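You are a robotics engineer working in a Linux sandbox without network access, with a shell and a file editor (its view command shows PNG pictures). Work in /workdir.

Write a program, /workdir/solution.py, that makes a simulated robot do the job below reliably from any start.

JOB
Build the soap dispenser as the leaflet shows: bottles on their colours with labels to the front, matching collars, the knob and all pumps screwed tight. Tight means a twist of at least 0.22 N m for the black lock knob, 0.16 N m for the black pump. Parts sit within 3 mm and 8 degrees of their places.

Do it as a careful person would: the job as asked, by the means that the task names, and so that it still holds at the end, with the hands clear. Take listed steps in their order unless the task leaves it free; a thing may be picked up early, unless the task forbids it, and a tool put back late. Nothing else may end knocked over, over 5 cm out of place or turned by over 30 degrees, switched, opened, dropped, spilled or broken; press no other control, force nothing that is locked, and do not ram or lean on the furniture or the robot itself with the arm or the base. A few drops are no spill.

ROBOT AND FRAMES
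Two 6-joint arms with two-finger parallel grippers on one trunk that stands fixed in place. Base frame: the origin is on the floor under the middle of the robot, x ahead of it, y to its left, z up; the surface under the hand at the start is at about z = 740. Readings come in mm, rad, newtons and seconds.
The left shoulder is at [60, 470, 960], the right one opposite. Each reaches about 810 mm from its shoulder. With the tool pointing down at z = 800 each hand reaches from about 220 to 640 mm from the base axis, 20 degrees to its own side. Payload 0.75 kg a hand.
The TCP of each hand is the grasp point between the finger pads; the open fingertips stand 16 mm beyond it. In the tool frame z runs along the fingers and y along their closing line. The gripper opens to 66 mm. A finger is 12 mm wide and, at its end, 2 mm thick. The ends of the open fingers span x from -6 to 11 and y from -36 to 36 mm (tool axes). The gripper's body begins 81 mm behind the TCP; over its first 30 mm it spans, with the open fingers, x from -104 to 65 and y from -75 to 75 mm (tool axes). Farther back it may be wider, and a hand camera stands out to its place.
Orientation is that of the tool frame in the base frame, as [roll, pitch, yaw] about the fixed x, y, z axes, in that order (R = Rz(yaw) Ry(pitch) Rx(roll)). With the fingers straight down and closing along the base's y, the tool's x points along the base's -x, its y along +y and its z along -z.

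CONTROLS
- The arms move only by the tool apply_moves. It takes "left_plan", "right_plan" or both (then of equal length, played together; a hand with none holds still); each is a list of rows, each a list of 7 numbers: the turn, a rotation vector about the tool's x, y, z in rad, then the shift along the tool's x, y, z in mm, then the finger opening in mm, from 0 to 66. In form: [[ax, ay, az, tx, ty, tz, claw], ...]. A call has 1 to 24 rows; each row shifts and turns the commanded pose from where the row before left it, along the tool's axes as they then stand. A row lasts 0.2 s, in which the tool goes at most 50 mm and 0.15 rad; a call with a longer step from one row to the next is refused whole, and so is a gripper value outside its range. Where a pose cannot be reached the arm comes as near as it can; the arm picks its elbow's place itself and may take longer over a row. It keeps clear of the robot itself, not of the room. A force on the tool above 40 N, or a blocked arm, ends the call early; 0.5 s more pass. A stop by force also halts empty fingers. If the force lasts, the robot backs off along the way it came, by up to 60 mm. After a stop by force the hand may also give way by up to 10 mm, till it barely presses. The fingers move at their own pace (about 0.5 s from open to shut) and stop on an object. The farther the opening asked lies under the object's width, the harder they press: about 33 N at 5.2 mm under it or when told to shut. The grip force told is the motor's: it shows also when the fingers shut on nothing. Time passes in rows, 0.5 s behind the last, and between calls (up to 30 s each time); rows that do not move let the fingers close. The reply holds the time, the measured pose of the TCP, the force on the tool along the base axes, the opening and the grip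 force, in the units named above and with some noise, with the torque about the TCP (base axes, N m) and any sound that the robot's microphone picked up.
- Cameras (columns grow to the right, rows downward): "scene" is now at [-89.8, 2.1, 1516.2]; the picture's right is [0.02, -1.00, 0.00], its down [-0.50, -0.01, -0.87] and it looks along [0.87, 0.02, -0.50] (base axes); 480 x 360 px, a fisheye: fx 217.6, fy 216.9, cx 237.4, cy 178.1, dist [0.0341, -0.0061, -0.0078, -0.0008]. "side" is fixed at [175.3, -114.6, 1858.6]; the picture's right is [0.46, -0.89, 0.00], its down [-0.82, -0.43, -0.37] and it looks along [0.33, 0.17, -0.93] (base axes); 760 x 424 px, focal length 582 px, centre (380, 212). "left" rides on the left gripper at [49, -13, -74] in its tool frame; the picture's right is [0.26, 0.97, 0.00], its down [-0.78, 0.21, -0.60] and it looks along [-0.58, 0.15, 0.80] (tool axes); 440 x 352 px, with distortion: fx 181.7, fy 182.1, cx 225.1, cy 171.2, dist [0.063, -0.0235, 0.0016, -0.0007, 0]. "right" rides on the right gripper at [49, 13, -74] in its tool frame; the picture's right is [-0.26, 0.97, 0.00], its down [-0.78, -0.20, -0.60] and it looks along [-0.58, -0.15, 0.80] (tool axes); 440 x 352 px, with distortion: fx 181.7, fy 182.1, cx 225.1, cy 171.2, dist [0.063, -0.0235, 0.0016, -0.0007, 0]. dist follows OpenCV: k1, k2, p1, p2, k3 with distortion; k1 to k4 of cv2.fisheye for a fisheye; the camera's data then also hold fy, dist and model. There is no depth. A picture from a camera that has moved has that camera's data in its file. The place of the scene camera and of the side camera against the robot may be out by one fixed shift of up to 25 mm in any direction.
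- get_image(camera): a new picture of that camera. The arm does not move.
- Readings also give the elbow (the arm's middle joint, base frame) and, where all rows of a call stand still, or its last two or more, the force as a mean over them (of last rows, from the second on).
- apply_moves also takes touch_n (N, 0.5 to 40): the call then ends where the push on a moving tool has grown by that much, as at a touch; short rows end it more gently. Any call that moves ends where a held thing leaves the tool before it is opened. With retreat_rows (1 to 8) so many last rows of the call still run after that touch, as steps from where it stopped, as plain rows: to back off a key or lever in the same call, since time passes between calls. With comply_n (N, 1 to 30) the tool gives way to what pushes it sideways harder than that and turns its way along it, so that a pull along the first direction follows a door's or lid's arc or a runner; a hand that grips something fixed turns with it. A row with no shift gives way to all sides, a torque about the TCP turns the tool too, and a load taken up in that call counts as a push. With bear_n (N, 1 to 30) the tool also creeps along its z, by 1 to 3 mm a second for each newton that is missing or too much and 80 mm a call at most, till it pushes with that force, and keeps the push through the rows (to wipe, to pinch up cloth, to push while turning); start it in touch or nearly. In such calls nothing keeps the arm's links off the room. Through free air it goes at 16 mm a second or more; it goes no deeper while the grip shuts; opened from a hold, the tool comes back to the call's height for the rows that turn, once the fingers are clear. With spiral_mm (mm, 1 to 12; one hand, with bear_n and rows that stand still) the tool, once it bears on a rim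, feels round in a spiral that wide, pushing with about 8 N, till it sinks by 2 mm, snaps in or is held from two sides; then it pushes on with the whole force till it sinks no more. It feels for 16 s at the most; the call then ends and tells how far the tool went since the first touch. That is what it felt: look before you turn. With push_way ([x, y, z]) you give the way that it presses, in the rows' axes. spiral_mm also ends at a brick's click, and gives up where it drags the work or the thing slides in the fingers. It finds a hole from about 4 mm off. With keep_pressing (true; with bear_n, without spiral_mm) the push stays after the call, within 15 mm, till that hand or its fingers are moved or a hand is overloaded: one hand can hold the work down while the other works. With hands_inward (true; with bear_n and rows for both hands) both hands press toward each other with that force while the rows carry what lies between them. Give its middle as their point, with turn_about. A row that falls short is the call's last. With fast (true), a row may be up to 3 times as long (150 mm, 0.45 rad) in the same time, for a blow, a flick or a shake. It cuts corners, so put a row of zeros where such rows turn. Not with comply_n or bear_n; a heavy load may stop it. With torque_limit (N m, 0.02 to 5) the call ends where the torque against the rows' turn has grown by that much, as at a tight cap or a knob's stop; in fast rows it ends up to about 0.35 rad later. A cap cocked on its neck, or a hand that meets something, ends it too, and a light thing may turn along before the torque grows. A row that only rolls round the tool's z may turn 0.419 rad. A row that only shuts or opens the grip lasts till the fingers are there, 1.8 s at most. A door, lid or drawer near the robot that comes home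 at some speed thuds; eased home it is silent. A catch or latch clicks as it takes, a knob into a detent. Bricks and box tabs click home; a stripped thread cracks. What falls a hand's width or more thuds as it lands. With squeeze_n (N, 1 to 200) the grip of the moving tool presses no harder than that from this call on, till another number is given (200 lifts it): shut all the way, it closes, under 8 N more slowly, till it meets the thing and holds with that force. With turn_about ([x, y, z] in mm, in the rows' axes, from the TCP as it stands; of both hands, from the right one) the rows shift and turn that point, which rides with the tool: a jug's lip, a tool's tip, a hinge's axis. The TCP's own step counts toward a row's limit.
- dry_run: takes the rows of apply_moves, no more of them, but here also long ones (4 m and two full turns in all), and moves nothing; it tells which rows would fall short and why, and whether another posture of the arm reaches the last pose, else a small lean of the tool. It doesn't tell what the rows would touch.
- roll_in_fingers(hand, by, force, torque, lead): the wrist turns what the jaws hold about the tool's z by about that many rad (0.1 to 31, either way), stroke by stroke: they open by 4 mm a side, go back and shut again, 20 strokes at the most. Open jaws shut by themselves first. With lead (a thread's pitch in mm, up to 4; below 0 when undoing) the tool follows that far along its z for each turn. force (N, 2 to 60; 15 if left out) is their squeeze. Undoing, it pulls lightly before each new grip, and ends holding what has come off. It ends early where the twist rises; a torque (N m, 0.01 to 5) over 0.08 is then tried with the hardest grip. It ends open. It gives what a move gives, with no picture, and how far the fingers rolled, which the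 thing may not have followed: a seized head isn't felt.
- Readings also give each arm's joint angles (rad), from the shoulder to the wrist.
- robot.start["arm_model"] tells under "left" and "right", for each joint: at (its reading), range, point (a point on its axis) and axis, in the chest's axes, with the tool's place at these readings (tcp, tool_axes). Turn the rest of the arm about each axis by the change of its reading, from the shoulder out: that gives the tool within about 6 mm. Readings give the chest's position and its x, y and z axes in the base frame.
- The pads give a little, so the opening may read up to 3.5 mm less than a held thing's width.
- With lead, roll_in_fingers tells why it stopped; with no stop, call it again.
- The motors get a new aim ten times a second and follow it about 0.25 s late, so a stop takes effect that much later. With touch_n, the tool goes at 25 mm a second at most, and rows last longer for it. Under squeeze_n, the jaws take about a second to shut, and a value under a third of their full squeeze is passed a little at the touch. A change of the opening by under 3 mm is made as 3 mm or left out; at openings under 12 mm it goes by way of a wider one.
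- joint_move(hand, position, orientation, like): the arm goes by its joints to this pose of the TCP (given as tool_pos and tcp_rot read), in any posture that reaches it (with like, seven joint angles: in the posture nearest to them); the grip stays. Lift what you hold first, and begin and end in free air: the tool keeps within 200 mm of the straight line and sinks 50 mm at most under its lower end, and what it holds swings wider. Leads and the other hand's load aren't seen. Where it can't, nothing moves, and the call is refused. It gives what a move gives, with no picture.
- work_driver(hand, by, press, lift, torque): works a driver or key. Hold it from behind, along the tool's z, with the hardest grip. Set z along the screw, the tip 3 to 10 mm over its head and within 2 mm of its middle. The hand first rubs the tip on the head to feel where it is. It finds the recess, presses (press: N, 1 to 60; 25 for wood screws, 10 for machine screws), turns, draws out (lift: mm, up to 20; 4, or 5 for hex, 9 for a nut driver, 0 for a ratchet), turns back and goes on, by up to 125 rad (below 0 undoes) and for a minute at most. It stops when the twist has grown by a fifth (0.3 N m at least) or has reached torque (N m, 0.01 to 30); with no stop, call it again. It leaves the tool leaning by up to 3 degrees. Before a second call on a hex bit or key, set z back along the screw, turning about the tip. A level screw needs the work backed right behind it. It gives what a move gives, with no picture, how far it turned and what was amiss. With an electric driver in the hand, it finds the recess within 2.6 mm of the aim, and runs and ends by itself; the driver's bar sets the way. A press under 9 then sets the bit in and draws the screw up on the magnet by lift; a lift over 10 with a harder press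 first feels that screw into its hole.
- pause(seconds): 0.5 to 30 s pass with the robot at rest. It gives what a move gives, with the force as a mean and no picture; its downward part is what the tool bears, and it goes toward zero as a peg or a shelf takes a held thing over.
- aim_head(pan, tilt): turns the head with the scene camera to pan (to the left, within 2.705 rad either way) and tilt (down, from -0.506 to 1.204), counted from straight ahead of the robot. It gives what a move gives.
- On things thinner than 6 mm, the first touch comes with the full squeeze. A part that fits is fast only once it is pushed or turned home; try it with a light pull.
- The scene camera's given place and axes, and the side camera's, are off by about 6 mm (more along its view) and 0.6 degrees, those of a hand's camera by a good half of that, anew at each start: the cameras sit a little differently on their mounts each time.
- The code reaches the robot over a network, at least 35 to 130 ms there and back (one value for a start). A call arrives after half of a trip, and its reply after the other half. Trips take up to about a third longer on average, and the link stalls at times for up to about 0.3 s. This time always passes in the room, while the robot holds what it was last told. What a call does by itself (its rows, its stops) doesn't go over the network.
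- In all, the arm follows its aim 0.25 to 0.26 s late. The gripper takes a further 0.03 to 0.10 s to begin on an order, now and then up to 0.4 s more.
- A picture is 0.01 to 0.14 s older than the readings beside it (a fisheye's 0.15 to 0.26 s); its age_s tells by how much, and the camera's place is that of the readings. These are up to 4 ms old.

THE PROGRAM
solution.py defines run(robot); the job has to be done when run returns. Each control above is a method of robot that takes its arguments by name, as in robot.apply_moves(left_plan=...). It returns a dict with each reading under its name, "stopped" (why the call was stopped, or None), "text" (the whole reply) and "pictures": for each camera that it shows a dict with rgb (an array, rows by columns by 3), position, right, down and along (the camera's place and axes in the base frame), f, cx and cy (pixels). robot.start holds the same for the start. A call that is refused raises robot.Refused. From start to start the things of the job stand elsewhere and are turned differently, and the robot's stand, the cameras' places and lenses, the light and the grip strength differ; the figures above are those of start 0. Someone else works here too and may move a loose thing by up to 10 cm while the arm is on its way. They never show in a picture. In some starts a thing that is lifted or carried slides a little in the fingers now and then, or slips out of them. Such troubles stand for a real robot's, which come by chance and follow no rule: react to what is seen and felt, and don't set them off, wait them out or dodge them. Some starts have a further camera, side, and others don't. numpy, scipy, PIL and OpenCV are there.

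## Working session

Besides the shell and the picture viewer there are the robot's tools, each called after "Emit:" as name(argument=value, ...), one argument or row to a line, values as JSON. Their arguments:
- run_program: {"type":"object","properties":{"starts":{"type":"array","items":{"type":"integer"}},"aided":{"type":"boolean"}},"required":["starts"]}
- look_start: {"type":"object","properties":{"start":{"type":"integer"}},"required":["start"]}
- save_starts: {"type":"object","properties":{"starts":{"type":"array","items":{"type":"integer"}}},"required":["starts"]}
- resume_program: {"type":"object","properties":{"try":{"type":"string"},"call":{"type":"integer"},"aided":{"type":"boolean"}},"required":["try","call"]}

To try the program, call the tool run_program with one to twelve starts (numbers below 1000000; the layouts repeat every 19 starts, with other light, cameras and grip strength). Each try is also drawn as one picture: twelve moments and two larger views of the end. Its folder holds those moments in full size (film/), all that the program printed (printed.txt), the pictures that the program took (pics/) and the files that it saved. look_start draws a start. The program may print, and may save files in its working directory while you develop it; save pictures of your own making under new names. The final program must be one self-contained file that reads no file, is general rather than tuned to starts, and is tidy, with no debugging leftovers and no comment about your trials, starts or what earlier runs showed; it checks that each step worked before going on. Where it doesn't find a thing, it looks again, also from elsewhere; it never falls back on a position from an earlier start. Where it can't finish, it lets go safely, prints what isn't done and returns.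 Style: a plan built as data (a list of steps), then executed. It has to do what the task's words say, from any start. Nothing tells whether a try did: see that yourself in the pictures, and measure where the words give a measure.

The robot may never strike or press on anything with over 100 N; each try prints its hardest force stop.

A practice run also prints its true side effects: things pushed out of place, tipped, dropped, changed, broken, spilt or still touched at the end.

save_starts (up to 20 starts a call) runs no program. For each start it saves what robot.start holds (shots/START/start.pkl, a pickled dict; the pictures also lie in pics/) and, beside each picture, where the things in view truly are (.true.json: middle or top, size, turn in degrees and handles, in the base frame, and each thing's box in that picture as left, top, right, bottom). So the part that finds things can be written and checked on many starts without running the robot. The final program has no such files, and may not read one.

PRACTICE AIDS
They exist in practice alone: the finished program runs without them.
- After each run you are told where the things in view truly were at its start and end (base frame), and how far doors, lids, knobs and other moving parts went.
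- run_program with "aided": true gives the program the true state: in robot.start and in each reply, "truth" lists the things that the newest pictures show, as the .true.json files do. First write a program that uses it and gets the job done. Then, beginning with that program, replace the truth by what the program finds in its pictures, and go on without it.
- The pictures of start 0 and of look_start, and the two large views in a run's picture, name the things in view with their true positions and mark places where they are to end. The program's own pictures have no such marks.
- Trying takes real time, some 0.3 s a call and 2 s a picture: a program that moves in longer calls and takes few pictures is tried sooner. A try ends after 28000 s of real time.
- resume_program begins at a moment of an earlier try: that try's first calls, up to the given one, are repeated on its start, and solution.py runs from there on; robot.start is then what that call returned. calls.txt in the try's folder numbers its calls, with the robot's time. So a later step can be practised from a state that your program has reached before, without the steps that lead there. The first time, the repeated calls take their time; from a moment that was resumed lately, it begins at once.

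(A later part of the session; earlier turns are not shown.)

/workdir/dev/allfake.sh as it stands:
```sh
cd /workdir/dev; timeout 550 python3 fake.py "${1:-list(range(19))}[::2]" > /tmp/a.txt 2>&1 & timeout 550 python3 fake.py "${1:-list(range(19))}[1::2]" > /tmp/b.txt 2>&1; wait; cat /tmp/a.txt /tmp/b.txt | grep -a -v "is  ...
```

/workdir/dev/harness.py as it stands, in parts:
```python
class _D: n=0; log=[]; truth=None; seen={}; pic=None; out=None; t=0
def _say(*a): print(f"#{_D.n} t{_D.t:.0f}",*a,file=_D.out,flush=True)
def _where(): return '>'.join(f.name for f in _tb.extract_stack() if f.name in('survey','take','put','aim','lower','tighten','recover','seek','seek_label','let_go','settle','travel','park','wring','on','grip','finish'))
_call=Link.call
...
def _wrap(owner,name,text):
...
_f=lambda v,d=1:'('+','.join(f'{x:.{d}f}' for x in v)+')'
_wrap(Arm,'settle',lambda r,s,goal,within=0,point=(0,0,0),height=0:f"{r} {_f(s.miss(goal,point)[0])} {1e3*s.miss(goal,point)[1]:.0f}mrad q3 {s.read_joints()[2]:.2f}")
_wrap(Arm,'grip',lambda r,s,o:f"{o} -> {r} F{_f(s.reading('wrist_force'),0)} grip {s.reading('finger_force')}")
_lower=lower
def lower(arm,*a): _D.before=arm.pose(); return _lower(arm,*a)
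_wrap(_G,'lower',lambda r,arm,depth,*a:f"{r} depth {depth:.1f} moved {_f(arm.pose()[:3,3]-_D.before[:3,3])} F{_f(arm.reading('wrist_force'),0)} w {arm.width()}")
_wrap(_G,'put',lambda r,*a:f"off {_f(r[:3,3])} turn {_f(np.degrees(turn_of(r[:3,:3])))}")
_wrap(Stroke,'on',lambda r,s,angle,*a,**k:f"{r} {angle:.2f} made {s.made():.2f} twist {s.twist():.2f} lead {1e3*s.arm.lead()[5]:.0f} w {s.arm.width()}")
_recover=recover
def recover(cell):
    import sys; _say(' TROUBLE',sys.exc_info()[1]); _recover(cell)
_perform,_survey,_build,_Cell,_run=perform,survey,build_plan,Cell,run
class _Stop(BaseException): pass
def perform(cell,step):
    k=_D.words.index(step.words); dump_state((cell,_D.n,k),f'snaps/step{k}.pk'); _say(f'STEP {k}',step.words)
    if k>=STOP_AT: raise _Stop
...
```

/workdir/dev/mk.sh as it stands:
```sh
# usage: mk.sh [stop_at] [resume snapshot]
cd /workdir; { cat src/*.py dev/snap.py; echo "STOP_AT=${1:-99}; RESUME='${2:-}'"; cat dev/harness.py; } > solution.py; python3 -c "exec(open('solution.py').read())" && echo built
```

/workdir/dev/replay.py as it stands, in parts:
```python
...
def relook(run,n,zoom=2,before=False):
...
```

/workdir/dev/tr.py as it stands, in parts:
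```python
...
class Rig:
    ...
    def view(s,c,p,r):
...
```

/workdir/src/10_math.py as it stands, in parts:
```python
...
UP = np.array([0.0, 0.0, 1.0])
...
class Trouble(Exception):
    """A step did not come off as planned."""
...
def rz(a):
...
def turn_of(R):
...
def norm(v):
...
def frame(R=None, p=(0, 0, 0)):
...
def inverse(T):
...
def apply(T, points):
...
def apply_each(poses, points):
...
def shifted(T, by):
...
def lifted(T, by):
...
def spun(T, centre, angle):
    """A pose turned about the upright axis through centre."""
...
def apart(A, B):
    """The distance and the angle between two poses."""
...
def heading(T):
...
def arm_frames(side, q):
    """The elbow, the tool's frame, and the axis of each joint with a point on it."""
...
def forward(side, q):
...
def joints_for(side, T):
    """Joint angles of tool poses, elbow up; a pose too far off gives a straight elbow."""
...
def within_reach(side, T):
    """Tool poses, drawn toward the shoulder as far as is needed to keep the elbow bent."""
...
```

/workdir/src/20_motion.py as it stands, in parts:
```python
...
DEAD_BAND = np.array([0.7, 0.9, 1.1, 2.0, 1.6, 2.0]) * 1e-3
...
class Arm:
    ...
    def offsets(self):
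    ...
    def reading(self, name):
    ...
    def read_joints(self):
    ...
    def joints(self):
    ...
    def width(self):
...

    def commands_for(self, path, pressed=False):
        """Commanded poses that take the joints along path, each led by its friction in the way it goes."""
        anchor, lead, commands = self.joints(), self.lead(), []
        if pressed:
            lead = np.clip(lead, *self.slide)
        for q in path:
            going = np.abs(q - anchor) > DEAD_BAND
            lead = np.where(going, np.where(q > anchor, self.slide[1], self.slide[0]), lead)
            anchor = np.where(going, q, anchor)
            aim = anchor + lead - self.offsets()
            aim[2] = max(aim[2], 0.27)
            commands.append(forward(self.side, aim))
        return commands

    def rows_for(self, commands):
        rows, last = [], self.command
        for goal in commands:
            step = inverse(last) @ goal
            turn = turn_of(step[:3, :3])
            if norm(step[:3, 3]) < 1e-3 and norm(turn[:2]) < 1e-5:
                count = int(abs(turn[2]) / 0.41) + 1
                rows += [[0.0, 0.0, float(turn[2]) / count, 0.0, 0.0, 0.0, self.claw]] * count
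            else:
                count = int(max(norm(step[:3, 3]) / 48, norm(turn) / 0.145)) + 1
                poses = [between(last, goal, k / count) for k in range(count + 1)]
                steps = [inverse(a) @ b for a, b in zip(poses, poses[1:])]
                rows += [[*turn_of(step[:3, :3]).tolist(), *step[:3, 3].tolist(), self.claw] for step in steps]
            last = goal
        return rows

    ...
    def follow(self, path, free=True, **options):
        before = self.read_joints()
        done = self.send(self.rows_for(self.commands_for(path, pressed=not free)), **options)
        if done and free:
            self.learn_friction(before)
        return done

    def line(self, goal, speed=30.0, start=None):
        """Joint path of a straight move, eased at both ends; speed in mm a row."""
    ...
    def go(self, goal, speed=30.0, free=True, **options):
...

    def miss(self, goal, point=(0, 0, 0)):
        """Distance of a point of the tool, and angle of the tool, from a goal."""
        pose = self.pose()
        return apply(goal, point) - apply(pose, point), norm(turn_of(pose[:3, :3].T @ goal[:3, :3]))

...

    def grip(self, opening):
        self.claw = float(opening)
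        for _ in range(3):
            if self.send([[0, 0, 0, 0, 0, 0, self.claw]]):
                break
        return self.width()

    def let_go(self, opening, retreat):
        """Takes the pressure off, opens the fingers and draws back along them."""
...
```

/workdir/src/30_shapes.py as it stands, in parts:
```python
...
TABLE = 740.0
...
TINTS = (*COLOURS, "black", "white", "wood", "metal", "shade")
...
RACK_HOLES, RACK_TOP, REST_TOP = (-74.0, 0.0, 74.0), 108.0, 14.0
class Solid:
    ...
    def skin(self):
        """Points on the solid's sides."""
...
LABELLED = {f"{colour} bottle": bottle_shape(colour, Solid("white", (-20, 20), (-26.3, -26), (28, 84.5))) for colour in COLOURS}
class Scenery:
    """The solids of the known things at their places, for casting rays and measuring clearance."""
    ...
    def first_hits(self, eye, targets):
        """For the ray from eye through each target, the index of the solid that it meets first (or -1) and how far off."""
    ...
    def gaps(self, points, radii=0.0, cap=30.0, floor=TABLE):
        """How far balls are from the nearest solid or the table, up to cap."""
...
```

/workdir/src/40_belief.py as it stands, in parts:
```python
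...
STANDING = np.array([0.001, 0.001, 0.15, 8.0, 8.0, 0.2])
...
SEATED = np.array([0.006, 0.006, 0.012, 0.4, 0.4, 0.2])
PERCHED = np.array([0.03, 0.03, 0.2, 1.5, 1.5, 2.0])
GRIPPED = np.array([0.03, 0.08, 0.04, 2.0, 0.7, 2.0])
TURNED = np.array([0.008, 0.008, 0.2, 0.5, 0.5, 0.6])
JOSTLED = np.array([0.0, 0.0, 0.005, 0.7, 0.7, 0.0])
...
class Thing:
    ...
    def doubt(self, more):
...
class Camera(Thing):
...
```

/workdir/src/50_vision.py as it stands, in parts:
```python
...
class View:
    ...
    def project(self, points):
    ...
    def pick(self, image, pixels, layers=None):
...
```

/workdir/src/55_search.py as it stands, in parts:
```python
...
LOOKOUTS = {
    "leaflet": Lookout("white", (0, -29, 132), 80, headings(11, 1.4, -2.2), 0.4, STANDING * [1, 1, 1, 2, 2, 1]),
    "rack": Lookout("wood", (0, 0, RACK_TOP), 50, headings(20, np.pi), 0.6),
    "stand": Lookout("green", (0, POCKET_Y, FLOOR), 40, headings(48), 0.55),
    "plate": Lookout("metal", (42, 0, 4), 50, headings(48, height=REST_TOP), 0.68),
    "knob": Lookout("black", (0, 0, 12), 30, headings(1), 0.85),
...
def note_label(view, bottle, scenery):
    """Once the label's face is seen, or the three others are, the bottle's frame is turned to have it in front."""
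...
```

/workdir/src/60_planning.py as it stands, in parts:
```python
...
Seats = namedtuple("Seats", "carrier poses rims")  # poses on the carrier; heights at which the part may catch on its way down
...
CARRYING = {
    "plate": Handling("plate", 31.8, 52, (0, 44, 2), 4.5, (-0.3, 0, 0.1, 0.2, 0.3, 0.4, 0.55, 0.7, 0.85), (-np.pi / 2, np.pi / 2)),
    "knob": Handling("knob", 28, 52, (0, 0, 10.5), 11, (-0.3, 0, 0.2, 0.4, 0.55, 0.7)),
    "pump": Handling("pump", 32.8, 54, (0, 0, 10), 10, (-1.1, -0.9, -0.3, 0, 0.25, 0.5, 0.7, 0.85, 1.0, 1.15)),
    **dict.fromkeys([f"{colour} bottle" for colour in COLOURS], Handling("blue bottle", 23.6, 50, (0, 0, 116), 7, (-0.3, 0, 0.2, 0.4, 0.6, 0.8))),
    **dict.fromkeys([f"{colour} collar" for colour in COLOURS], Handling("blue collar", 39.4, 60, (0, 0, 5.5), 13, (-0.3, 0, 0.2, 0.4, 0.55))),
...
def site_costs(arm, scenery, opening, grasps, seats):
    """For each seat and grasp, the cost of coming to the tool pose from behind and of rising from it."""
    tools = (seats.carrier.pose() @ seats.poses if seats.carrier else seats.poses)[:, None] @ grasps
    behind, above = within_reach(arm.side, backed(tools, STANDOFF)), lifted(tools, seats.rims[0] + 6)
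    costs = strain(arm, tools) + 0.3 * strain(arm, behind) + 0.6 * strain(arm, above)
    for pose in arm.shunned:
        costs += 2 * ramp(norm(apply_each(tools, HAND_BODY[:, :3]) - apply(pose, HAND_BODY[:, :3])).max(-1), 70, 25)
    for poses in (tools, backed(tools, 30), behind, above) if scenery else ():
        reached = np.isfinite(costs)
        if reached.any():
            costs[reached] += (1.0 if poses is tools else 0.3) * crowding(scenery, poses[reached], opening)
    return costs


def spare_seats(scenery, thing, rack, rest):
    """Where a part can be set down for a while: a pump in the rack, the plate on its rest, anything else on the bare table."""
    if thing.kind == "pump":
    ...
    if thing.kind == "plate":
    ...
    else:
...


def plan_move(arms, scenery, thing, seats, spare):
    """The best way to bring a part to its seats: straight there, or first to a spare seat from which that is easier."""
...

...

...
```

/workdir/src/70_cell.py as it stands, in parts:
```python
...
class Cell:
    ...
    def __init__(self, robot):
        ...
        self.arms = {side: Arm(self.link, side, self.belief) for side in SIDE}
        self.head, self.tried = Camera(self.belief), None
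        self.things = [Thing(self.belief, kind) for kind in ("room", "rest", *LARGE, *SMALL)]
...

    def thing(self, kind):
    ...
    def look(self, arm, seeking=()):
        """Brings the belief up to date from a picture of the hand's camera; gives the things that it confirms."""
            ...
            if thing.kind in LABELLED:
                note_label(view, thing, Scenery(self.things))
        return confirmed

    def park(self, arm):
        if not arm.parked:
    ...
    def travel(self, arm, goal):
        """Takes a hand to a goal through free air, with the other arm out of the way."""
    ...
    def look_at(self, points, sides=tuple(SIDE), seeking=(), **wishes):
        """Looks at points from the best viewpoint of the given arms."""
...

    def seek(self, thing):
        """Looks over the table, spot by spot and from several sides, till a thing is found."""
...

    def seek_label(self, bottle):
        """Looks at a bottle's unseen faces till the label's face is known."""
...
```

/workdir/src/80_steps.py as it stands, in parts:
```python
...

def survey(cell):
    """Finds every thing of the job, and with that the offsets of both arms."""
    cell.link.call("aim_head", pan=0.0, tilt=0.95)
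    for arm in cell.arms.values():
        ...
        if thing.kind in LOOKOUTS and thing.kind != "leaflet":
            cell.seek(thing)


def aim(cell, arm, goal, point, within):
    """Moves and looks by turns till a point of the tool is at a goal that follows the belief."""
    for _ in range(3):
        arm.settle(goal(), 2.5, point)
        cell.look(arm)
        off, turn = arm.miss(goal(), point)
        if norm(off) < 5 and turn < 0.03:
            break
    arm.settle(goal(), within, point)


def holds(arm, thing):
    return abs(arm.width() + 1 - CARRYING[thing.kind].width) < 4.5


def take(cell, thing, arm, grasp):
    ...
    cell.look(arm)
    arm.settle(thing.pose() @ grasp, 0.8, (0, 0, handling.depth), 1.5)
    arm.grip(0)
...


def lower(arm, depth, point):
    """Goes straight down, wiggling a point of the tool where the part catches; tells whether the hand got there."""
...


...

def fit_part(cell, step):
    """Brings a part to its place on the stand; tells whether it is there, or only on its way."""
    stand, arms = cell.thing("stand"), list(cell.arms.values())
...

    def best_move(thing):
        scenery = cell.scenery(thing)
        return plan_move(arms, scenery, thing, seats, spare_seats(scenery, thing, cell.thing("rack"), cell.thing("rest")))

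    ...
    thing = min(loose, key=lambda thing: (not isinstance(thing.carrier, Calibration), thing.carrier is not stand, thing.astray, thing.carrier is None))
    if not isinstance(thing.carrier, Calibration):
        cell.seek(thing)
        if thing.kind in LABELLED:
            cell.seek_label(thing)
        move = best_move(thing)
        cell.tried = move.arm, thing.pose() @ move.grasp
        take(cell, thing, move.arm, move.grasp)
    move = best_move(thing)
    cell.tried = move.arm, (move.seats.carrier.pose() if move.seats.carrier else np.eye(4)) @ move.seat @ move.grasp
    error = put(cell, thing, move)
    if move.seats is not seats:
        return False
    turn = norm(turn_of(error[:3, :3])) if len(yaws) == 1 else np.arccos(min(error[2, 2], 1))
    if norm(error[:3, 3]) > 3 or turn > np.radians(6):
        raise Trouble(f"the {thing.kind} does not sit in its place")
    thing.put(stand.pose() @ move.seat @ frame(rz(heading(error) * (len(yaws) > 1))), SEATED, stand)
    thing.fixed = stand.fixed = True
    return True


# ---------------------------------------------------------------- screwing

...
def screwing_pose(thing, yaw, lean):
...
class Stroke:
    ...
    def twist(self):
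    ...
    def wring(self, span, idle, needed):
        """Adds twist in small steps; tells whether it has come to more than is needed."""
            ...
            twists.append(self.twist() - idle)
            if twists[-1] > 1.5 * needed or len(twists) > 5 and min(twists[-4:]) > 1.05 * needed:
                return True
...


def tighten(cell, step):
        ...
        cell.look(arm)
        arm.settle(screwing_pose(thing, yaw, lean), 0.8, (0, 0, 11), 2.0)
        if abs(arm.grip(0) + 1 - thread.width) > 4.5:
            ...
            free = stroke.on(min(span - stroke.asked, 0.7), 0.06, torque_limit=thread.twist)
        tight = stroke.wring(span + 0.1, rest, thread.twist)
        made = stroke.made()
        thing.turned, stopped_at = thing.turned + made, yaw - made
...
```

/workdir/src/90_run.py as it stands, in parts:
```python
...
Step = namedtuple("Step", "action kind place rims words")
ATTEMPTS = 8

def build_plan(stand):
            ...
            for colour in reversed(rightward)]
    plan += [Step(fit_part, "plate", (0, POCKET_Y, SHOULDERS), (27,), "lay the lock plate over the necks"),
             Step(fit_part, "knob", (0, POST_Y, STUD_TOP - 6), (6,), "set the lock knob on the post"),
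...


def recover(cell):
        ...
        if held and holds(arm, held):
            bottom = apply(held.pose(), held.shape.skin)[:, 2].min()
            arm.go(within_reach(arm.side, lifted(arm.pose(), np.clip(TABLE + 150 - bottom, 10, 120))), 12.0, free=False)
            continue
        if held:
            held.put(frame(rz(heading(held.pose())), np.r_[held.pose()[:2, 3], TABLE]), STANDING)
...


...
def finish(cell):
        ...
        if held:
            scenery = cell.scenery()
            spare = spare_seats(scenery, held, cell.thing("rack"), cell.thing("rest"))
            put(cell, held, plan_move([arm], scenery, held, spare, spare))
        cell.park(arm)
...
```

View /tmp/v.png

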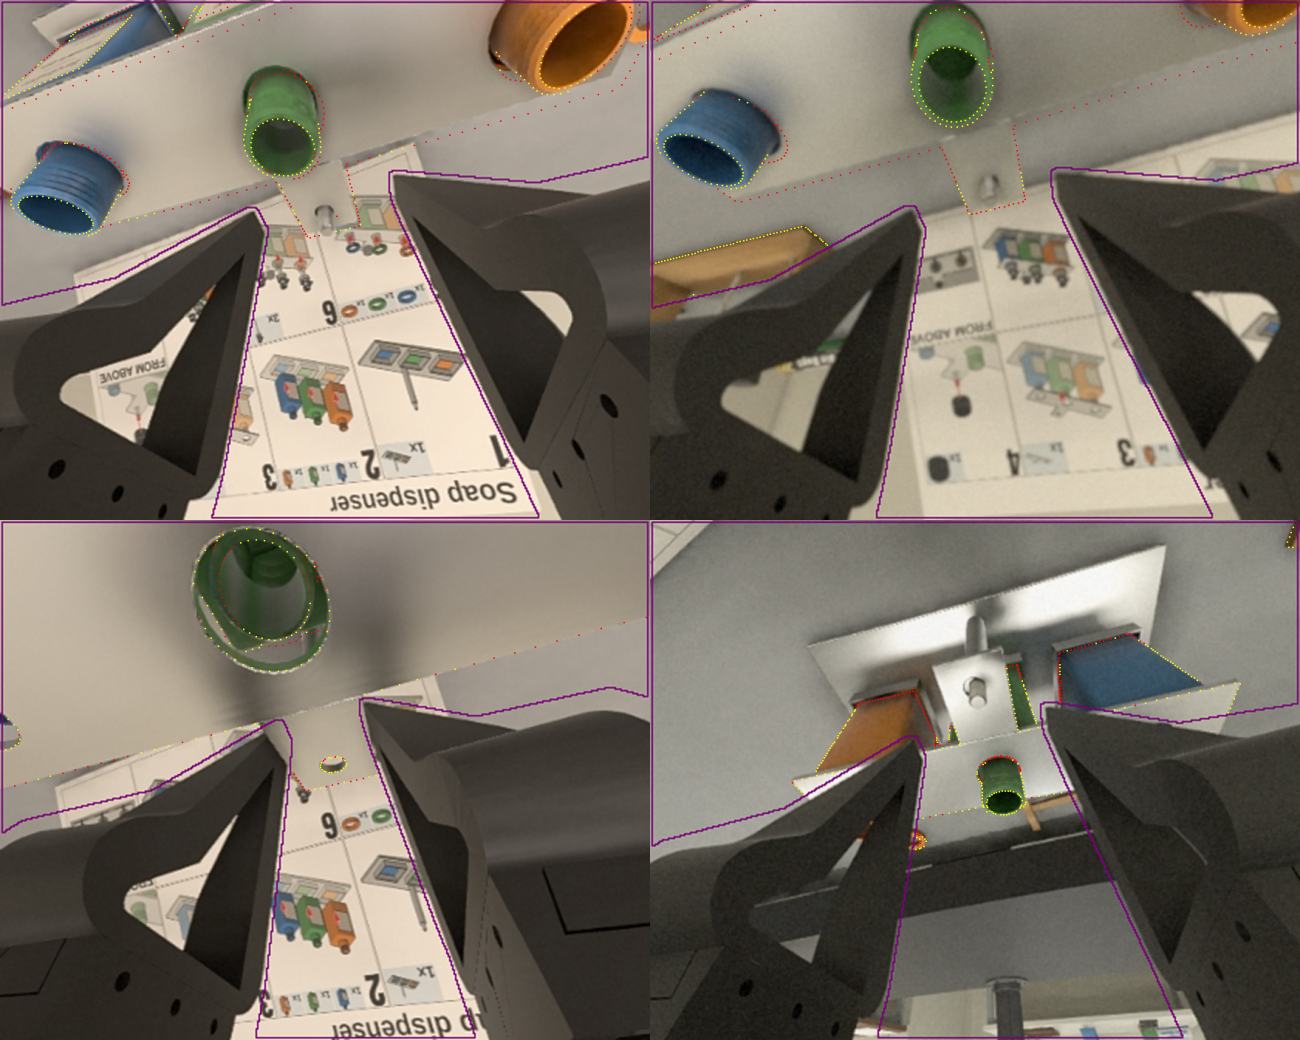

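```bash
cd /workdir && python3 - <<'EOF'
p='src/20_motion.py'; s=open(p).read()
old=s[s.index("    def commands_for(self"):s.index("    def rows_for(self")]
new='''    def commands_for(self, path):
        """Commanded poses that take the joints along path, each led by its friction in the way it goes."""
        anchor, commands = self.joints(), []
        lead = np.clip(self.lead(), *np.array([[0.7, 0.3], [0.3, 0.7]]) @ self.slide)
        for q in path:
            going = np.abs(q - anchor) > DEAD_BAND
            lead = np.where(going, np.where(q > anchor, self.slide[1], self.slide[0]), lead)
            anchor = np.where(going, q, anchor)
            aim = anchor + lead - self.offsets()
            aim[2] = max(aim[2], 0.27)
            commands.append(forward(self.side, aim))
        return commands

'''
s=s.replace(old,new)
s=s.replace("self.commands_for(path, pressed=not free)","self.commands_for(path)")
old=s[s.index("    def miss(self"):s.index("    def grip(self")]
new='''    def level(self, point):
        return apply(self.pose(), point)[2]

    def dipped(self, q, point, level):
        """Joint angles q with the shoulder alone turned, so that a point of the tool comes to a level."""
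        q = q.copy()
        for _ in range(2):
            pose, axes, points = arm_frames(self.side, q)
            spot = apply(pose, point)
            q[1] += (level - spot[2]) / np.cross(axes[1], spot - points[1])[2]
        return q

    def dip(self, point, level):
        """Raises or lowers the hand by the shoulder alone: friction cannot bend that arc, and it presses but lightly."""
        count = int(abs(level - self.level(point)) / 4) + 1
        return self.follow(np.linspace(self.joints(), self.dipped(self.joints(), point, level), count + 1)[1:], free=False)

    def trimmed(self, q, goal, point):
        """Joint angles near q that bring a point of the tool over its goal; the heavy joints move in jerks and are left alone."""
        pose, axes, points = arm_frames(self.side, q)
        weights, light = np.array([1, 1, 0.1, 30, 30, 120]), np.array([1, 0, 0, 1, 1, 1])
        effects = np.c_[np.cross(axes, apply(pose, point) - points), axes] * weights * light[:, None]
        wanted = np.r_[apply(goal, point) - apply(pose, point), turn_of(goal[:3, :3] @ pose[:3, :3].T)] * weights
        return q + np.linalg.lstsq(effects.T, wanted, rcond=1e-3)[0]

    def miss(self, goal, point):
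        """By how far, and by what angle, a point of the tool would miss its goal in a dip."""
        pose = forward(self.side, self.dipped(self.joints(), point, apply(goal, point)[2]))
        return norm(apply(goal, point) - apply(pose, point)), apart(pose, goal)[1]

    def settle(self, goal, point, within=0.8, above=0.0, slack=2.0):
        """Small corrections in free air until a point of the tool is at its goal, or a short dip above it."""
        level = apply(goal, point)[2]
        for attempt in range(6):
            off, turn = self.miss(goal, point)
            rise = self.level(point) - level - above
            high_enough = abs(rise) < slack * (1 + 0.2 * attempt)
            if off > 5 or turn > 0.03 or abs(rise) > 12:
                path = self.line(forward(self.side, self.dipped(joints_for(self.side, goal), point, level + above)), 15.0)
            elif off > within * (1 + 0.15 * attempt) or not high_enough:
                q = self.trimmed(self.dipped(self.joints(), point, level), goal, point)
                path = [np.r_[q[0], self.joints()[1], q[2:]] if high_enough else self.dipped(q, point, level + above)]
            else:
                return True
            if not self.follow(path):
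                break
        return False

'''
s=s.replace(old,new); open(p,'w').write(s)

p='src/80_steps.py'; s=open(p).read()
old=s[s.index("def aim("):s.index("def holds(")]
new='''def aim(cell, arm, goal, point, within):
    """Moves and looks by turns till a point of the tool hovers a short dip above a goal that follows the belief."""
    for _ in range(3):
        arm.settle(goal(), point, 4.0, HOVER, 4.0)
        cell.look(arm)
        off, turn = arm.miss(goal(), point)
        if off < 5 and turn < 0.03:
            break
    arm.settle(goal(), point, within, HOVER, 4.0)


'''
s=s.replace(old,new)
s=s.replace('''

def survey(cell):''','''HOVER = 8.0
PECKS = 1.3 * np.array([[0, 0, 0], [0, 0, 0], [1, 0, 0], [-1, 0, 0], [0, 1, 0], [0, -1, 0]])


def survey(cell):''',1)
old=s[s.index("def lower("):s.index("def fit_part(")]
new='''def lower(arm, point, rim):
    """Dips a point of the tool past the level of a rim, wiggling where the part catches; tells whether it got past."""
    if arm.level(point) > rim - 2.5 and arm.dip(point, rim - 12) and arm.level(point) > rim - 2.5:
        q = arm.dipped(arm.joints(), point, rim - 10)
        goal, angles, radii = forward(arm.side, q), np.arange(24) * np.pi / 4, np.r_[np.linspace(1.5, 5, 22), 2.5, 0]
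        circling = [spun(shifted(goal, radius * rz(angle)[:, 0]), apply(goal, point), 0.005 * radius * np.sin(0.6 * angle))
                    for angle, radius in zip(angles, radii)]
        arm.follow([arm.trimmed(q, pose, point) for pose in circling], free=False)
    return arm.level(point) < rim - 2.5


def put(cell, thing, move):
    """Lowers a held part past each rim onto its seat, and lets go of it."""
    arm, carrier, rims = move.arm, move.seats.carrier, move.seats.rims

    def seat():
        return carrier.pose() @ move.seat if carrier else move.seat

    def goal(height):
        return lifted(seat(), height) @ inverse(thing.pose()) @ arm.pose()

    def height():
        return thing.pose()[2, 3] - seat()[2, 3]

    def check_grip():
        if not holds(arm, thing):
            raise Trouble(f"the {thing.kind} slipped out of the fingers")

    cell.travel(arm, goal(max(rims, default=0) + 18))
    thing.doubt(0.5 * GRIPPED)
    cell.look(arm)
    for rim in rims:
        for attempt, peck in enumerate(PECKS):
            check_grip()
            depth = (rims[-1] - rim) * (thing.kind == "pump")
            point = apply(inverse(arm.pose()) @ thing.pose(), (0, 0, depth))
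            if attempt or height() > rim + 5:
                aim(cell, arm, lambda: shifted(goal(rim), peck), point, 1.5 if depth else 0.5)
            if lower(arm, point, seat()[2, 3] + rim + depth):
                break
            arm.dip(point, arm.level(point) + HOVER)
            thing.doubt(0.5 * GRIPPED)
        else:
            raise Trouble(f"the {thing.kind} catches on its way down")
    point = apply(inverse(arm.pose()), thing.pose()[:3, 3])
    if height() > 8:
        arm.go(goal(2), 5.0, free=False)
    if height() > 1:
        arm.dip(point, seat()[2, 3] - 7)
    if height() > 4.5:
        raise Trouble(f"the {thing.kind} does not go all the way down")
    check_grip()
    if carrier:
        thing.put(seat(), SET_DOWN, carrier)
        carrier.doubt(JOSTLED)
    else:
        thing.put(frame(rz(heading(thing.pose())), np.r_[thing.pose()[:2, 3], seat()[2, 3]]), 0.3 * STANDING)
    thing.slack = PERCHED if carrier else STANDING
    arm.let_go(CARRYING[thing.kind].opening, 50)
    cell.confirm(thing, arm)


def seated(thing, seats):
    """Where a part lies on one of the seats, that seat turned as the part is; else None."""
    error = inverse(seats.carrier.pose() @ seats.poses[0]) @ thing.pose()
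    turn = norm(turn_of(error[:3, :3])) if len(seats.poses) == 1 else np.arccos(min(error[2, 2], 1))
    if norm(error[:2, 3]) < 4.5 and abs(error[2, 3]) < 3.5 and turn < np.radians(6):
        return thing.pose() @ inverse(error) @ frame(rz(heading(error) * (len(seats.poses) > 1)))
    return None


'''
s=s.replace(old,new)
s=s.replace("arm.settle(thing.pose() @ grasp, 0.8, (0, 0, handling.depth), 1.5)","arm.settle(thing.pose() @ grasp, (0, 0, handling.depth), slack=1.5)")
s=s.replace("arm.settle(screwing_pose(thing, yaw, lean), 0.8, (0, 0, 11), 2.0)","arm.settle(screwing_pose(thing, yaw, lean), (0, 0, 11))")
old=s[s.index("    if not isinstance(thing.carrier, Calibration):\n        cell.seek(thing)"):s.index("# ---------------------------------------------------------------- screwing")]
new='''    if not isinstance(thing.carrier, Calibration):
        cell.seek(thing)
        if thing.kind in LABELLED:
            cell.seek_label(thing)
        if seated(thing, seats) is not None:
            thing.put(seated(thing, seats), SEATED + TURNED * [0, 0, thing.kind == "pump", 0, 0, 0], stand)
            thing.fixed = stand.fixed = True
            return True
        move = best_move(thing)
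        cell.tried = move.arm, thing.pose() @ move.grasp
        take(cell, thing, move.arm, move.grasp)
    move = best_move(thing)
    cell.tried = move.arm, (move.seats.carrier.pose() if move.seats.carrier else np.eye(4)) @ move.seat @ move.grasp
    put(cell, thing, move)
    return False


'''
s=s.replace(old,new)
s=s.replace('''"""Brings a part to its place on the stand; tells whether it is there, or only on its way."""''','''"""Tells whether a part is in its place on the stand; if not, brings it there, or to a spare seat on its way."""''')
s=s.replace("spare_seats(scenery, thing, cell.thing(\"rack\"), cell.thing(\"rest\"))","spare_seats(cell, thing)")
s=s.replace('''        tight = stroke.wring(span + 0.1, rest, thread.twist)
''','''        tight = (not free or stroke.twist() - rest >= 0.7 * thread.twist) and stroke.wring(span + 0.1, rest, thread.twist)
''')
s=s.replace("if twists[-1] > 1.5 * needed or","if twists[-1] > needed + 0.11 or")
s=s.replace('''            cell.seek(thing)


def aim''','''            cell.seek(thing)
    feet = np.vstack([apply(thing.pose(), thing.shape.skin) for thing in cell.things if thing.kind in LOOKOUTS and thing.known])
    cell.ground = cv2.convexHull(feet[feet[:, 2] < TABLE + 20, :2].astype(np.float32))


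def aim''')
open(p,'w').write(s)

p='src/90_run.py'; s=open(p).read()
s=s.replace("SHOULDERS), (27,)","SHOULDERS), (27, 18)")
s=s.replace('''            scenery = cell.scenery()
            spare = spare_seats(scenery, held, cell.thing("rack"), cell.thing("rest"))
            put(cell, held, plan_move([arm], scenery, held, spare, spare))''','''            spare = spare_seats(cell, held)
            put(cell, held, plan_move([arm], cell.scenery(), held, spare, spare))''')
s=s.replace("ATTEMPTS = 8","ATTEMPTS = 10")
open(p,'w').write(s)

p='src/60_planning.py'; s=open(p).read()
old=s[s.index("def spare_seats("):s.index("def plan_move(")]
new='''def spare_seats(cell, thing):
    """Where a part can be set down for a while: a pump in the rack, the plate on its rest, anything else on the bare table."""
    scenery, rack, rest = cell.scenery(thing), cell.thing("rack"), cell.thing("rest")
    if thing.kind == "pump":
        holes = [hole for hole in np.array([(x, 0, RACK_TOP) for x in RACK_HOLES]) if scenery.gaps(apply(rack.pose(), [hole + 15 * UP]))[0] > 5]
        return Seats(rack, np.reshape([frame(rz(k * np.pi / 6), hole) for hole in holes for k in range(12)], (-1, 4, 4)), (94, 23))
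    if thing.kind == "plate":
        poses = [rest.pose() @ frame(rz(yaw + skew)) @ frame(p=(0, y, REST_TOP)) for yaw in (0, np.pi) for skew in (-0.2, 0, 0.2) for y in (-20, 0, 14)]
    else:
        spots = np.mgrid[220:641:20, -320:321:20, TABLE:TABLE + 1].reshape(3, -1).T
        size = norm(thing.shape.skin[:, :2]).max()
        spots = spots[scenery.gaps(spots + 8 * UP, cap=size + 12, floor=0) >= size + 12]
        spots = [spot for spot in spots if cv2.pointPolygonTest(cell.ground, tuple(spot[:2]), True) > 0.5 * size]
        poses = [frame(rz(k * np.pi / 4), spot) for spot in spots for k in range(8)]
    return Seats(None, np.reshape(poses, (-1, 4, 4)), ())


'''
s=s.replace(old,new)
s=s.replace("lifted(tools, seats.rims[0] + 6)","lifted(tools, max(seats.rims, default=0) + 6)")
open(p,'w').write(s)

p='src/40_belief.py'; s=open(p).read()
s=s.replace("PERCHED =","SET_DOWN = np.array([0.012, 0.012, 0.03, 0.8, 0.8, 1.0])\nPERCHED =")
open(p,'w').write(s)

p='src/55_search.py'; s=open(p).read()
s+='''

def note_spout(view, pump, scenery):
    """Turns a pump about its axis where the picture shows its spout elsewhere than believed."""
    turns = np.array([frame(rz(angle)) for angle in np.arange(72) * np.pi / 36])
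    lines = np.mgrid[-8:9:8, -31:-16:3.5, 40:41].reshape(3, -1).T
    points = apply_each(pump.pose() @ turns, lines)
    pixels = view.project(points)
    shown = (view.pick(view.clear, pixels) > 0).reshape(72, 3, -1)
    black = view.pick(view.likeness[TINTS.index("black")], pixels).reshape(72, 3, -1)
    believed = points[0].reshape(3, -1, 3)[1]
    open_to_view = shown[0, 1] & (scenery.first_hits(view.eye, believed)[1] > norm(believed - view.eye) - 12)
    if open_to_view.sum() >= 3 and black[0, 1, open_to_view].mean() < 0.35:
        scores = (shown[:, 1] * black[:, 1] * (1 - (black[:, 0] + black[:, 2]) / 2)).mean(1)
        best = np.argmax(scores + 0.5 * (np.roll(scores, 1) + np.roll(scores, -1)))
        if scores[best] > 0.4:
            pump.put(pump.pose() @ turns[best], np.maximum(pump.slack, TURNED) * 0.5, pump.carrier)
'''
open(p,'w').write(s)

p='src/70_cell.py'; s=open(p).read()
s=s.replace("self.head, self.tried = Camera(self.belief), None","self.head, self.tried, self.ground = Camera(self.belief), None, None")
s=s.replace('''                note_label(view, thing, Scenery(self.things))
''','''                note_label(view, thing, Scenery(self.things))
            if thing.kind == "pump":
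                note_spout(view, thing, Scenery(self.things))
''')
s=s.replace('''    def seek(self, thing):''','''    def confirm(self, thing, arm):
        """Makes sure that a thing is where it is believed to be, from the hand's place or else from others."""
        if thing in self.look(arm):
            return
        for yaw in (None, 1.0, -1.0):
            if thing in self.look_at(apply(thing.pose(), thing.shape.skin[::7]), [arm.side], yaw=yaw):
                return
        thing.astray = True
        raise Trouble(f"the {thing.kind} is not where it should be")

    def seek(self, thing):''')
open(p,'w').write(s)

p='dev/harness.py'; s=open(p).read()
a=s.index("_wrap(Arm,'settle'"); b=s.index("_wrap(Arm,'grip'")
s=s[:a]+'''_wrap(Arm,'settle',lambda r,s,goal,point,*a,**k:f"{r} off {s.miss(goal,point)[0]:.1f} {1e3*s.miss(goal,point)[1]:.0f}mrad z {s.level(point)-apply(goal,point)[2]:.1f} q3 {s.read_joints()[2]:.2f}")
'''+s[b:]
a=s.index("_lower=lower"); b=s.index("_wrap(Stroke,'on'")
s=s[:a]+'''_lower=lower
def lower(arm,point,rim): _D.before=apply(forward(arm.side,arm.dipped(arm.joints(),point,rim)),point); return _lower(arm,point,rim)
_wrap(_G,'lower',lambda r,arm,point,rim:f"{r} {_f(apply(arm.pose(),point)-_D.before)} F{_f(arm.reading('wrist_force'),0)} w {arm.width()}")
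def _placed(r,cell,thing,move):
    e=inverse((move.seats.carrier.pose() if move.seats.carrier else np.eye(4))@move.seat)@thing.pose()
    return f"off {_f(e[:3,3])} turn {_f(np.degrees(turn_of(e[:3,:3])))}"
_wrap(_G,'put',_placed)
_spout=note_spout
def note_spout(view,pump,sc):
    a=pump.pose(); _spout(view,pump,sc)
    if apart(a,pump.pose())[1]>0.01: _say(' SPOUT turned',np.degrees(apart(a,pump.pose())[1]).round())
'''+s[b:]
s=s.replace("'wring','on','grip','finish')","'wring','on','grip','finish','dip','confirm')")
open(p,'w').write(s)
EOF
bash dev/mk.sh; cd dev; python3 - <<'EOF'
from replay import *
for n in (402,404,482,491,519,544):
    try: cell,k=relook('026_start2',n)
    except Exception as e: print(n,e)
EOF
```

```text
built
026_start2 402 0.3s rack 0.93/121 (-5,-2,0|0)  blbo 0.99/18 (-3,-0,-1|-0)  stan 0.89/19 (-4,-1,-0|0)  pump 0.96/27 (-6,-1,0|-1)  pump 1.00/35 (-6,-1,0|0)  pump 0.69/75 (-5,-2,1|3)
026_start2 404 0.2s rack 0.93/138 (-5,-2,0|0)  pump 0.96/56 (-6,-1,0|-2)  pump 0.79/68 (-2,-8,-0|50)  pump 0.59/17 (-6,-1,0|0)
026_start2 482 0.2s rack 0.99/157 (-6,-2,0|0)  pump 0.69/64 (-6,-2,-0|3)  pump 0.91/68 (-5,-2,-1|0)
026_start2 491 0.2s rack 0.94/149 (-6,-2,0|0)  ^pump 0.78/67 (-2,-8,0|48)  pump 0.92/81 (-5,-2,-1|0)
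026_start2 519 0.6s rack 1.00/45 (-6,-1,0|0)  grbo 0.51/9 (-4,-2,0|-0)  blbo 0.62/52 (-4,-1,0|-1)  stan 0.35/49 (-4,-0,-0|-0)  plat 0.80/103 (-3,-1,-0|-0)  orco 0.86/23 (-3,-2,-1|0)  grco 0.74/25 (-4,-0,-1|0)  blco 0.95/21 (-4,-0,-1|0)  pump 0.93/75 (-3,-1,0|0)  pump 0.61/71 (-4,-1,-0|-1)  knob 0.99/40 (-4,-1,-0|0)  orbo 0.85/36 (-2,-4,-1|4)
026_start2 544 0.4s plat 0.70/75 (-3,-1,-0|-0)  orco 0.70/27 (-3,-2,-1|-0)  grco 0.68/23 (-2,0,-1|0)  pump 0.85/61 (-2,-2,1|0)  pump 0.74/59 (3,-5,-1|56)  knob 0.86/45 (-3,-1,-0|0)
```

```bash
cd /workdir && python3 - <<'EOF'
p='src/90_run.py'; s=open(p).read()
old=s[s.index("            bottom = apply(held.pose()"):s.index("            continue\n")]
new='''            for _ in range(2):
                bottom = apply(held.pose(), held.shape.skin)[:, 2].min()
                arm.go(within_reach(arm.side, lifted(arm.pose(), np.clip(TABLE + 155 - bottom, 5, 120))), 12.0, free=False)
                held.doubt(2 * GRIPPED)
                cell.look(arm)
'''
s=s.replace(old,new); open(p,'w').write(s)
EOF
bash dev/mk.sh; bash dev/allfake.sh
```

```text
built
     10 While trying to set a pump into the orange bottle: no hand can bring the pump to its place.
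Giving up: it was not possible to set a pump into the orange bottle. 
0 orbo:L4.8/0.0* orbo:L1.6/0.8 grbo:L3.8/0.0* grbo:L0.6/0.6 blbo:L0.4/0.4 pl:L4.9/0.0* pl:L0.5/0.4 kn:R1.3/0.5 [L lean 0.45 span 2.5] orco:L5.3/0.2* orco:R1.1/0.4 grco:L1.8/0.5 blco:L0.6/0.4 pu:R5.3/-1.1 [L lean 0.45 span 2.5] pu:R2.6/-0.9 [L lean 0.75 span 2.0] | t 883 calls 464 pics 128 plan 9.3s
2 blbo:R1.6/0.6 grbo:R0.2/0.2 orbo:L1.6/0.6 pl:R1.6/0.1 kn:R1.2/0.4 [R lean 0.0 span 5.6] blco:R0.2/0.0 grco:L4.3/0.2* grco:R0.7/0.0 orco:R0.4/0.2 pu:R0.1/0.0 [R lean 0.0 span 5.6] pu:R0.0/0.0 [R lean 0.0 span 5.6] pu:R0.0/0.0 [R lean 0.0 span 5.6] | t 588 calls 304 pics 105 plan 9.8s
4 blbo:L3.9/0.0* blbo:L0.7/0.6 grbo:L0.2/0.2 orbo:L0.1/0.0 pl:R7.9/0.0 kn:R0.4/0.4 [R lean 0.3 span 2.6] blco:L1.6/0.5 grco:L0.4/0.2 orco:L0.6/-0.3 pu:R1.2/0.5 [L lean 0.0 span 5.6] pu:R1.0/0.3 [R lean 0.0 span 5.6] pu:R0.0/0.0 [R lean 0.0 span 5.6] | t 712 calls 353 pics 114 plan 2.6s
6 blbo:L2.7/0.8 grbo:L0.7/0.6 orbo:L3.7/0.2* orbo:L0.3/0.2 pl:R1.9/0.4 kn:R0.5/0.4 [R lean 0.6 span 2.3] blco:R1.6/0.5 grco:L1.5/0.5 orco:L0.5/-0.3 pu:R1.6/0.7 [L lean 0.3 span 2.5] pu:R1.2/0.5 [R lean 0.3 span 2.6] pu:R1.0/1.0 [R lean 0.0 span 5.6] | t 849 calls 441 pics 125 plan 3.9s
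     10 While trying to set a pump into the blue bottle: no hand can bring the pump to its place.
Giving up: it was not possible to set a pump into the blue bottle. 
8 blbo:L2.5/0.8 grbo:L0.6/0.6 orbo:L0.2/0.2 pl:R3.0/0.0 kn:R0.7/0.0 [R lean 0.0 span 5.6] blco:R3.3/0.5 grco:L1.5/0.5 orco:L0.5/-0.3 pu:R0.9/0.3 [R lean 0.0 span 5.6] pu:R0.0/0.0 [R lean 0.0 span 5.6] | t 506 calls 281 pics 88 plan 8.8s
10 blbo:L1.1/0.6 grbo:L0.4/0.4 orbo:L0.0/0.0 pl:R1.3/0.3 kn:R0.5/0.4 [R lean 0.45 span 2.5] blco:L2.3/0.5 grco:L0.7/0.4 orco:L0.1/0.0 pu:R1.3/0.5 [L lean 0.0 span 5.6] pu:R1.0/0.3 [R lean 0.0 span 5.6] pu:R0.0/0.0 [R lean 0.0 span 5.6] | t 687 calls 342 pics 109 plan 0.3s
12 blbo:L2.4/0.8 grbo:L0.7/0.6 orbo:L0.2/0.2 pl:R2.3/0.5 kn:R0.6/0.5 [R lean 0.6 span 2.0] blco:L4.6/0.2* blco:R0.8/0.0 grco:L2.2/0.4 orco:L0.4/0.2 pu:R1.8/0.7 [L lean 0.3 span 2.8] pu:R1.2/0.5 [R lean 0.45 span 2.4] pu:R1.3/-0.9 [R lean 0.0 span 5.6] | t 863 calls 446 pics 127 plan 9.5s
14 blbo:L4.7/0.6* blbo:R0.9/0.2 grbo:L1.5/0.6 orbo:L0.4/0.4 pl:R1.6/0.5 kn:R0.6/0.5 [R lean 0.6 span 1.8] blco:L4.6/0.2* blco:R0.9/0.2 grco:L1.8/0.5 orco:L0.6/0.4 pu:R1.6/0.7 [L lean 0.6 span 2.6] pu:R1.2/0.5 [R lean 0.45 span 2.3] pu:R1.2/1.0 [R lean 0.0 span 5.6] | t 912 calls 485 pics 136 plan 8.8s
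16 blbo:L4.2/0.0* blbo:R0.9/0.2 grbo:R2.0/0.6 orbo:L1.3/0.4 pl:R0.9/0.2 kn:R0.3/0.2 [R lean 0.0 span 5.4] blco:R1.3/0.4 grco:L2.8/0.5 orco:L0.6/0.4 pu:R1.2/0.5 [R lean 0.75 span 2.4] pu:R0.2/0.3 [R lean 0.0 span 5.6] pu:R0.0/0.0 [R lean 0.0 span 5.6] | t 644 calls 339 pics 111 plan 3.3s
18 orbo:L4.5/0.0* orbo:R1.3/0.4 grbo:L4.6/0.0* grbo:L1.1/0.8 blbo:L4.0/0.2* blbo:L0.6/0.6 pl:L7.2/0.2* pl:L4.7/0.4 kn:R1.1/0.4 [R lean 0.6 span 2.3] orco:L4.7/0.2* orco:R1.0/0.2 grco:L2.5/0.5 blco:L0.7/0.5 pu:R3.3/0.9 [L lean 0.75 span 2.0] pu:R1.5/0.7 [R lean 0.75 span 2.0] pu:R3.5/0.9 [R lean 0.0 span 5.4] | t 983 calls 514 pics 148 plan 8.1s
While trying to stand the green bottle on its colour: there is no clear way for the arm.
1 orbo:L4.0/0.0* orbo:R0.8/0.0 grbo:R3.0/0.6 grbo:R0.0/0.0 blbo:L4.1/0.0* blbo:L0.9/0.6 pl:R0.8/0.1 kn:R0.4/0.2 [R lean 0.0 span 5.6] orco:R1.3/0.5 grco:L4.3/0.2* grco:R0.7/0.0 blco:R0.5/0.2 pu:R0.5/0.3 [R lean 0.3 span 2.7] pu:R0.1/0.0 [R lean 0.0 span 5.6] pu:R5.7/1.1 [R lean 0.0 span 5.6] | t 705 calls 364 pics 125 plan 12.3s
3 blbo:L4.1/0.0* blbo:R0.9/0.2 grbo:L1.9/0.8 orbo:L0.7/0.6 pl:R1.0/0.2 kn:R0.2/0.2 [R lean 0.0 span 5.6] blco:L4.3/0.0* blco:R1.0/0.2 grco:L3.5/0.5 orco:L0.7/0.5 pu:R1.2/0.5 [R lean 0.6 span 2.3] pu:R0.2/0.3 [R lean 0.0 span 5.6] pu:R1.0/1.0 [R lean 0.0 span 5.6] | t 673 calls 350 pics 115 plan 10.6s
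5 blbo:L1.2/0.8 grbo:L0.4/0.4 orbo:L0.2/0.2 pl:R1.3/0.3 kn:R0.5/0.4 [R lean 0.3 span 2.6] blco:R2.1/0.5 grco:L1.4/0.4 orco:L0.5/0.2 pu:R1.4/0.5 [L lean 0.0 span 5.6] pu:R1.0/0.3 [R lean 0.0 span 5.6] pu:R2.3/1.1 [R lean 0.0 span 5.6] | t 680 calls 339 pics 109 plan 0.4s
7 blbo:L3.0/0.8 grbo:L3.8/0.0* grbo:L0.6/0.6 orbo:L0.4/0.4 pl:R1.3/0.4 kn:R0.4/0.4 [R lean 0.6 span 2.5] blco:L4.9/0.0* blco:R0.8/0.0 grco:L2.3/0.5 orco:L0.6/0.4 pu:R1.5/0.7 [L lean 0.45 span 2.5] pu:R1.1/0.3 [R lean 0.15 span 2.9] pu:R0.1/0.0 [R lean 0.0 span 5.6] | t 861 calls 439 pics 128 plan 10.1s
     10 While trying to set a pump into the orange bottle: no hand can bring the pump to its place.
Giving up: it was not possible to set a pump into the orange bottle. 
9 orbo:L1.5/0.8 grbo:L2.6/0.6 blbo:L0.1/0.0 pl:R0.9/0.2 kn:R0.2/0.2 [R lean 0.0 span 5.6] orco:L4.4/0.2* orco:R0.7/0.0 grco:L1.5/0.5 blco:L0.3/0.0 pu:R1.3/0.5 [L lean 0.0 span 5.6] pu:R1.0/0.3 [R lean 0.0 span 5.6] | t 553 calls 298 pics 93 plan 10.3s
     10 While trying to set a pump into the blue bottle: no hand can bring the pump to its place.
Giving up: it was not possible to set a pump into the blue bottle. 
11 blbo:L3.9/0.0* blbo:R0.7/0.0 grbo:R2.5/0.8 orbo:L1.6/0.6 pl:R1.2/0.1 kn:R0.5/0.2 [R lean 0.0 span 5.6] blco:R0.9/0.4 grco:L4.4/0.2* grco:R0.7/0.0 orco:L1.4/0.5 pu:R1.0/0.3 [R lean 0.15 span 3.1] pu:R0.2/0.0 [R lean 0.0 span 5.6] | t 614 calls 327 pics 100 plan 10.3s
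13 blbo:L4.3/0.0* blbo:R1.1/0.4 grbo:L1.4/0.6 orbo:L0.4/0.4 pl:R2.3/0.5 kn:R0.6/0.4 [R lean 0.6 span 2.1] blco:L4.6/0.2* blco:R0.9/0.2 grco:L1.5/0.5 orco:L0.6/0.4 pu:R1.7/0.9 [L lean 0.45 span 2.3] pu:R1.2/0.5 [R lean 0.45 span 2.4] pu:R0.2/0.3 [R lean 0.0 span 5.6] | t 902 calls 469 pics 133 plan 8.8s
15 orbo:L3.9/0.0* orbo:R0.7/0.0 grbo:L4.3/0.2* grbo:R0.9/0.2 blbo:L2.4/0.6 pl:R0.8/0.0 kn:R0.1/0.0 [R lean 0.0 span 5.6] orco:L4.3/0.0* orco:R0.7/0.0 grco:L4.4/0.0* grco:R0.9/0.2 blco:L1.3/0.4 pu:R1.4/0.5 [R lean 0.75 span 2.1] pu:R0.3/0.3 [R lean 0.15 span 2.9] pu:R2.7/-0.9 [R lean 0.0 span 5.6] | t 806 calls 412 pics 128 plan 9.2s
     10 While trying to lay the lock plate over the necks: no hand can bring the plate to its place.
Giving up: it was not possible to lay the lock plate over the necks. 
17 blbo:L3.3/0.8 grbo:L0.7/0.6 orbo:L4.0/0.4* orbo:L0.4/0.4 | t 152 calls 90 pics 31 plan 1.7s
```

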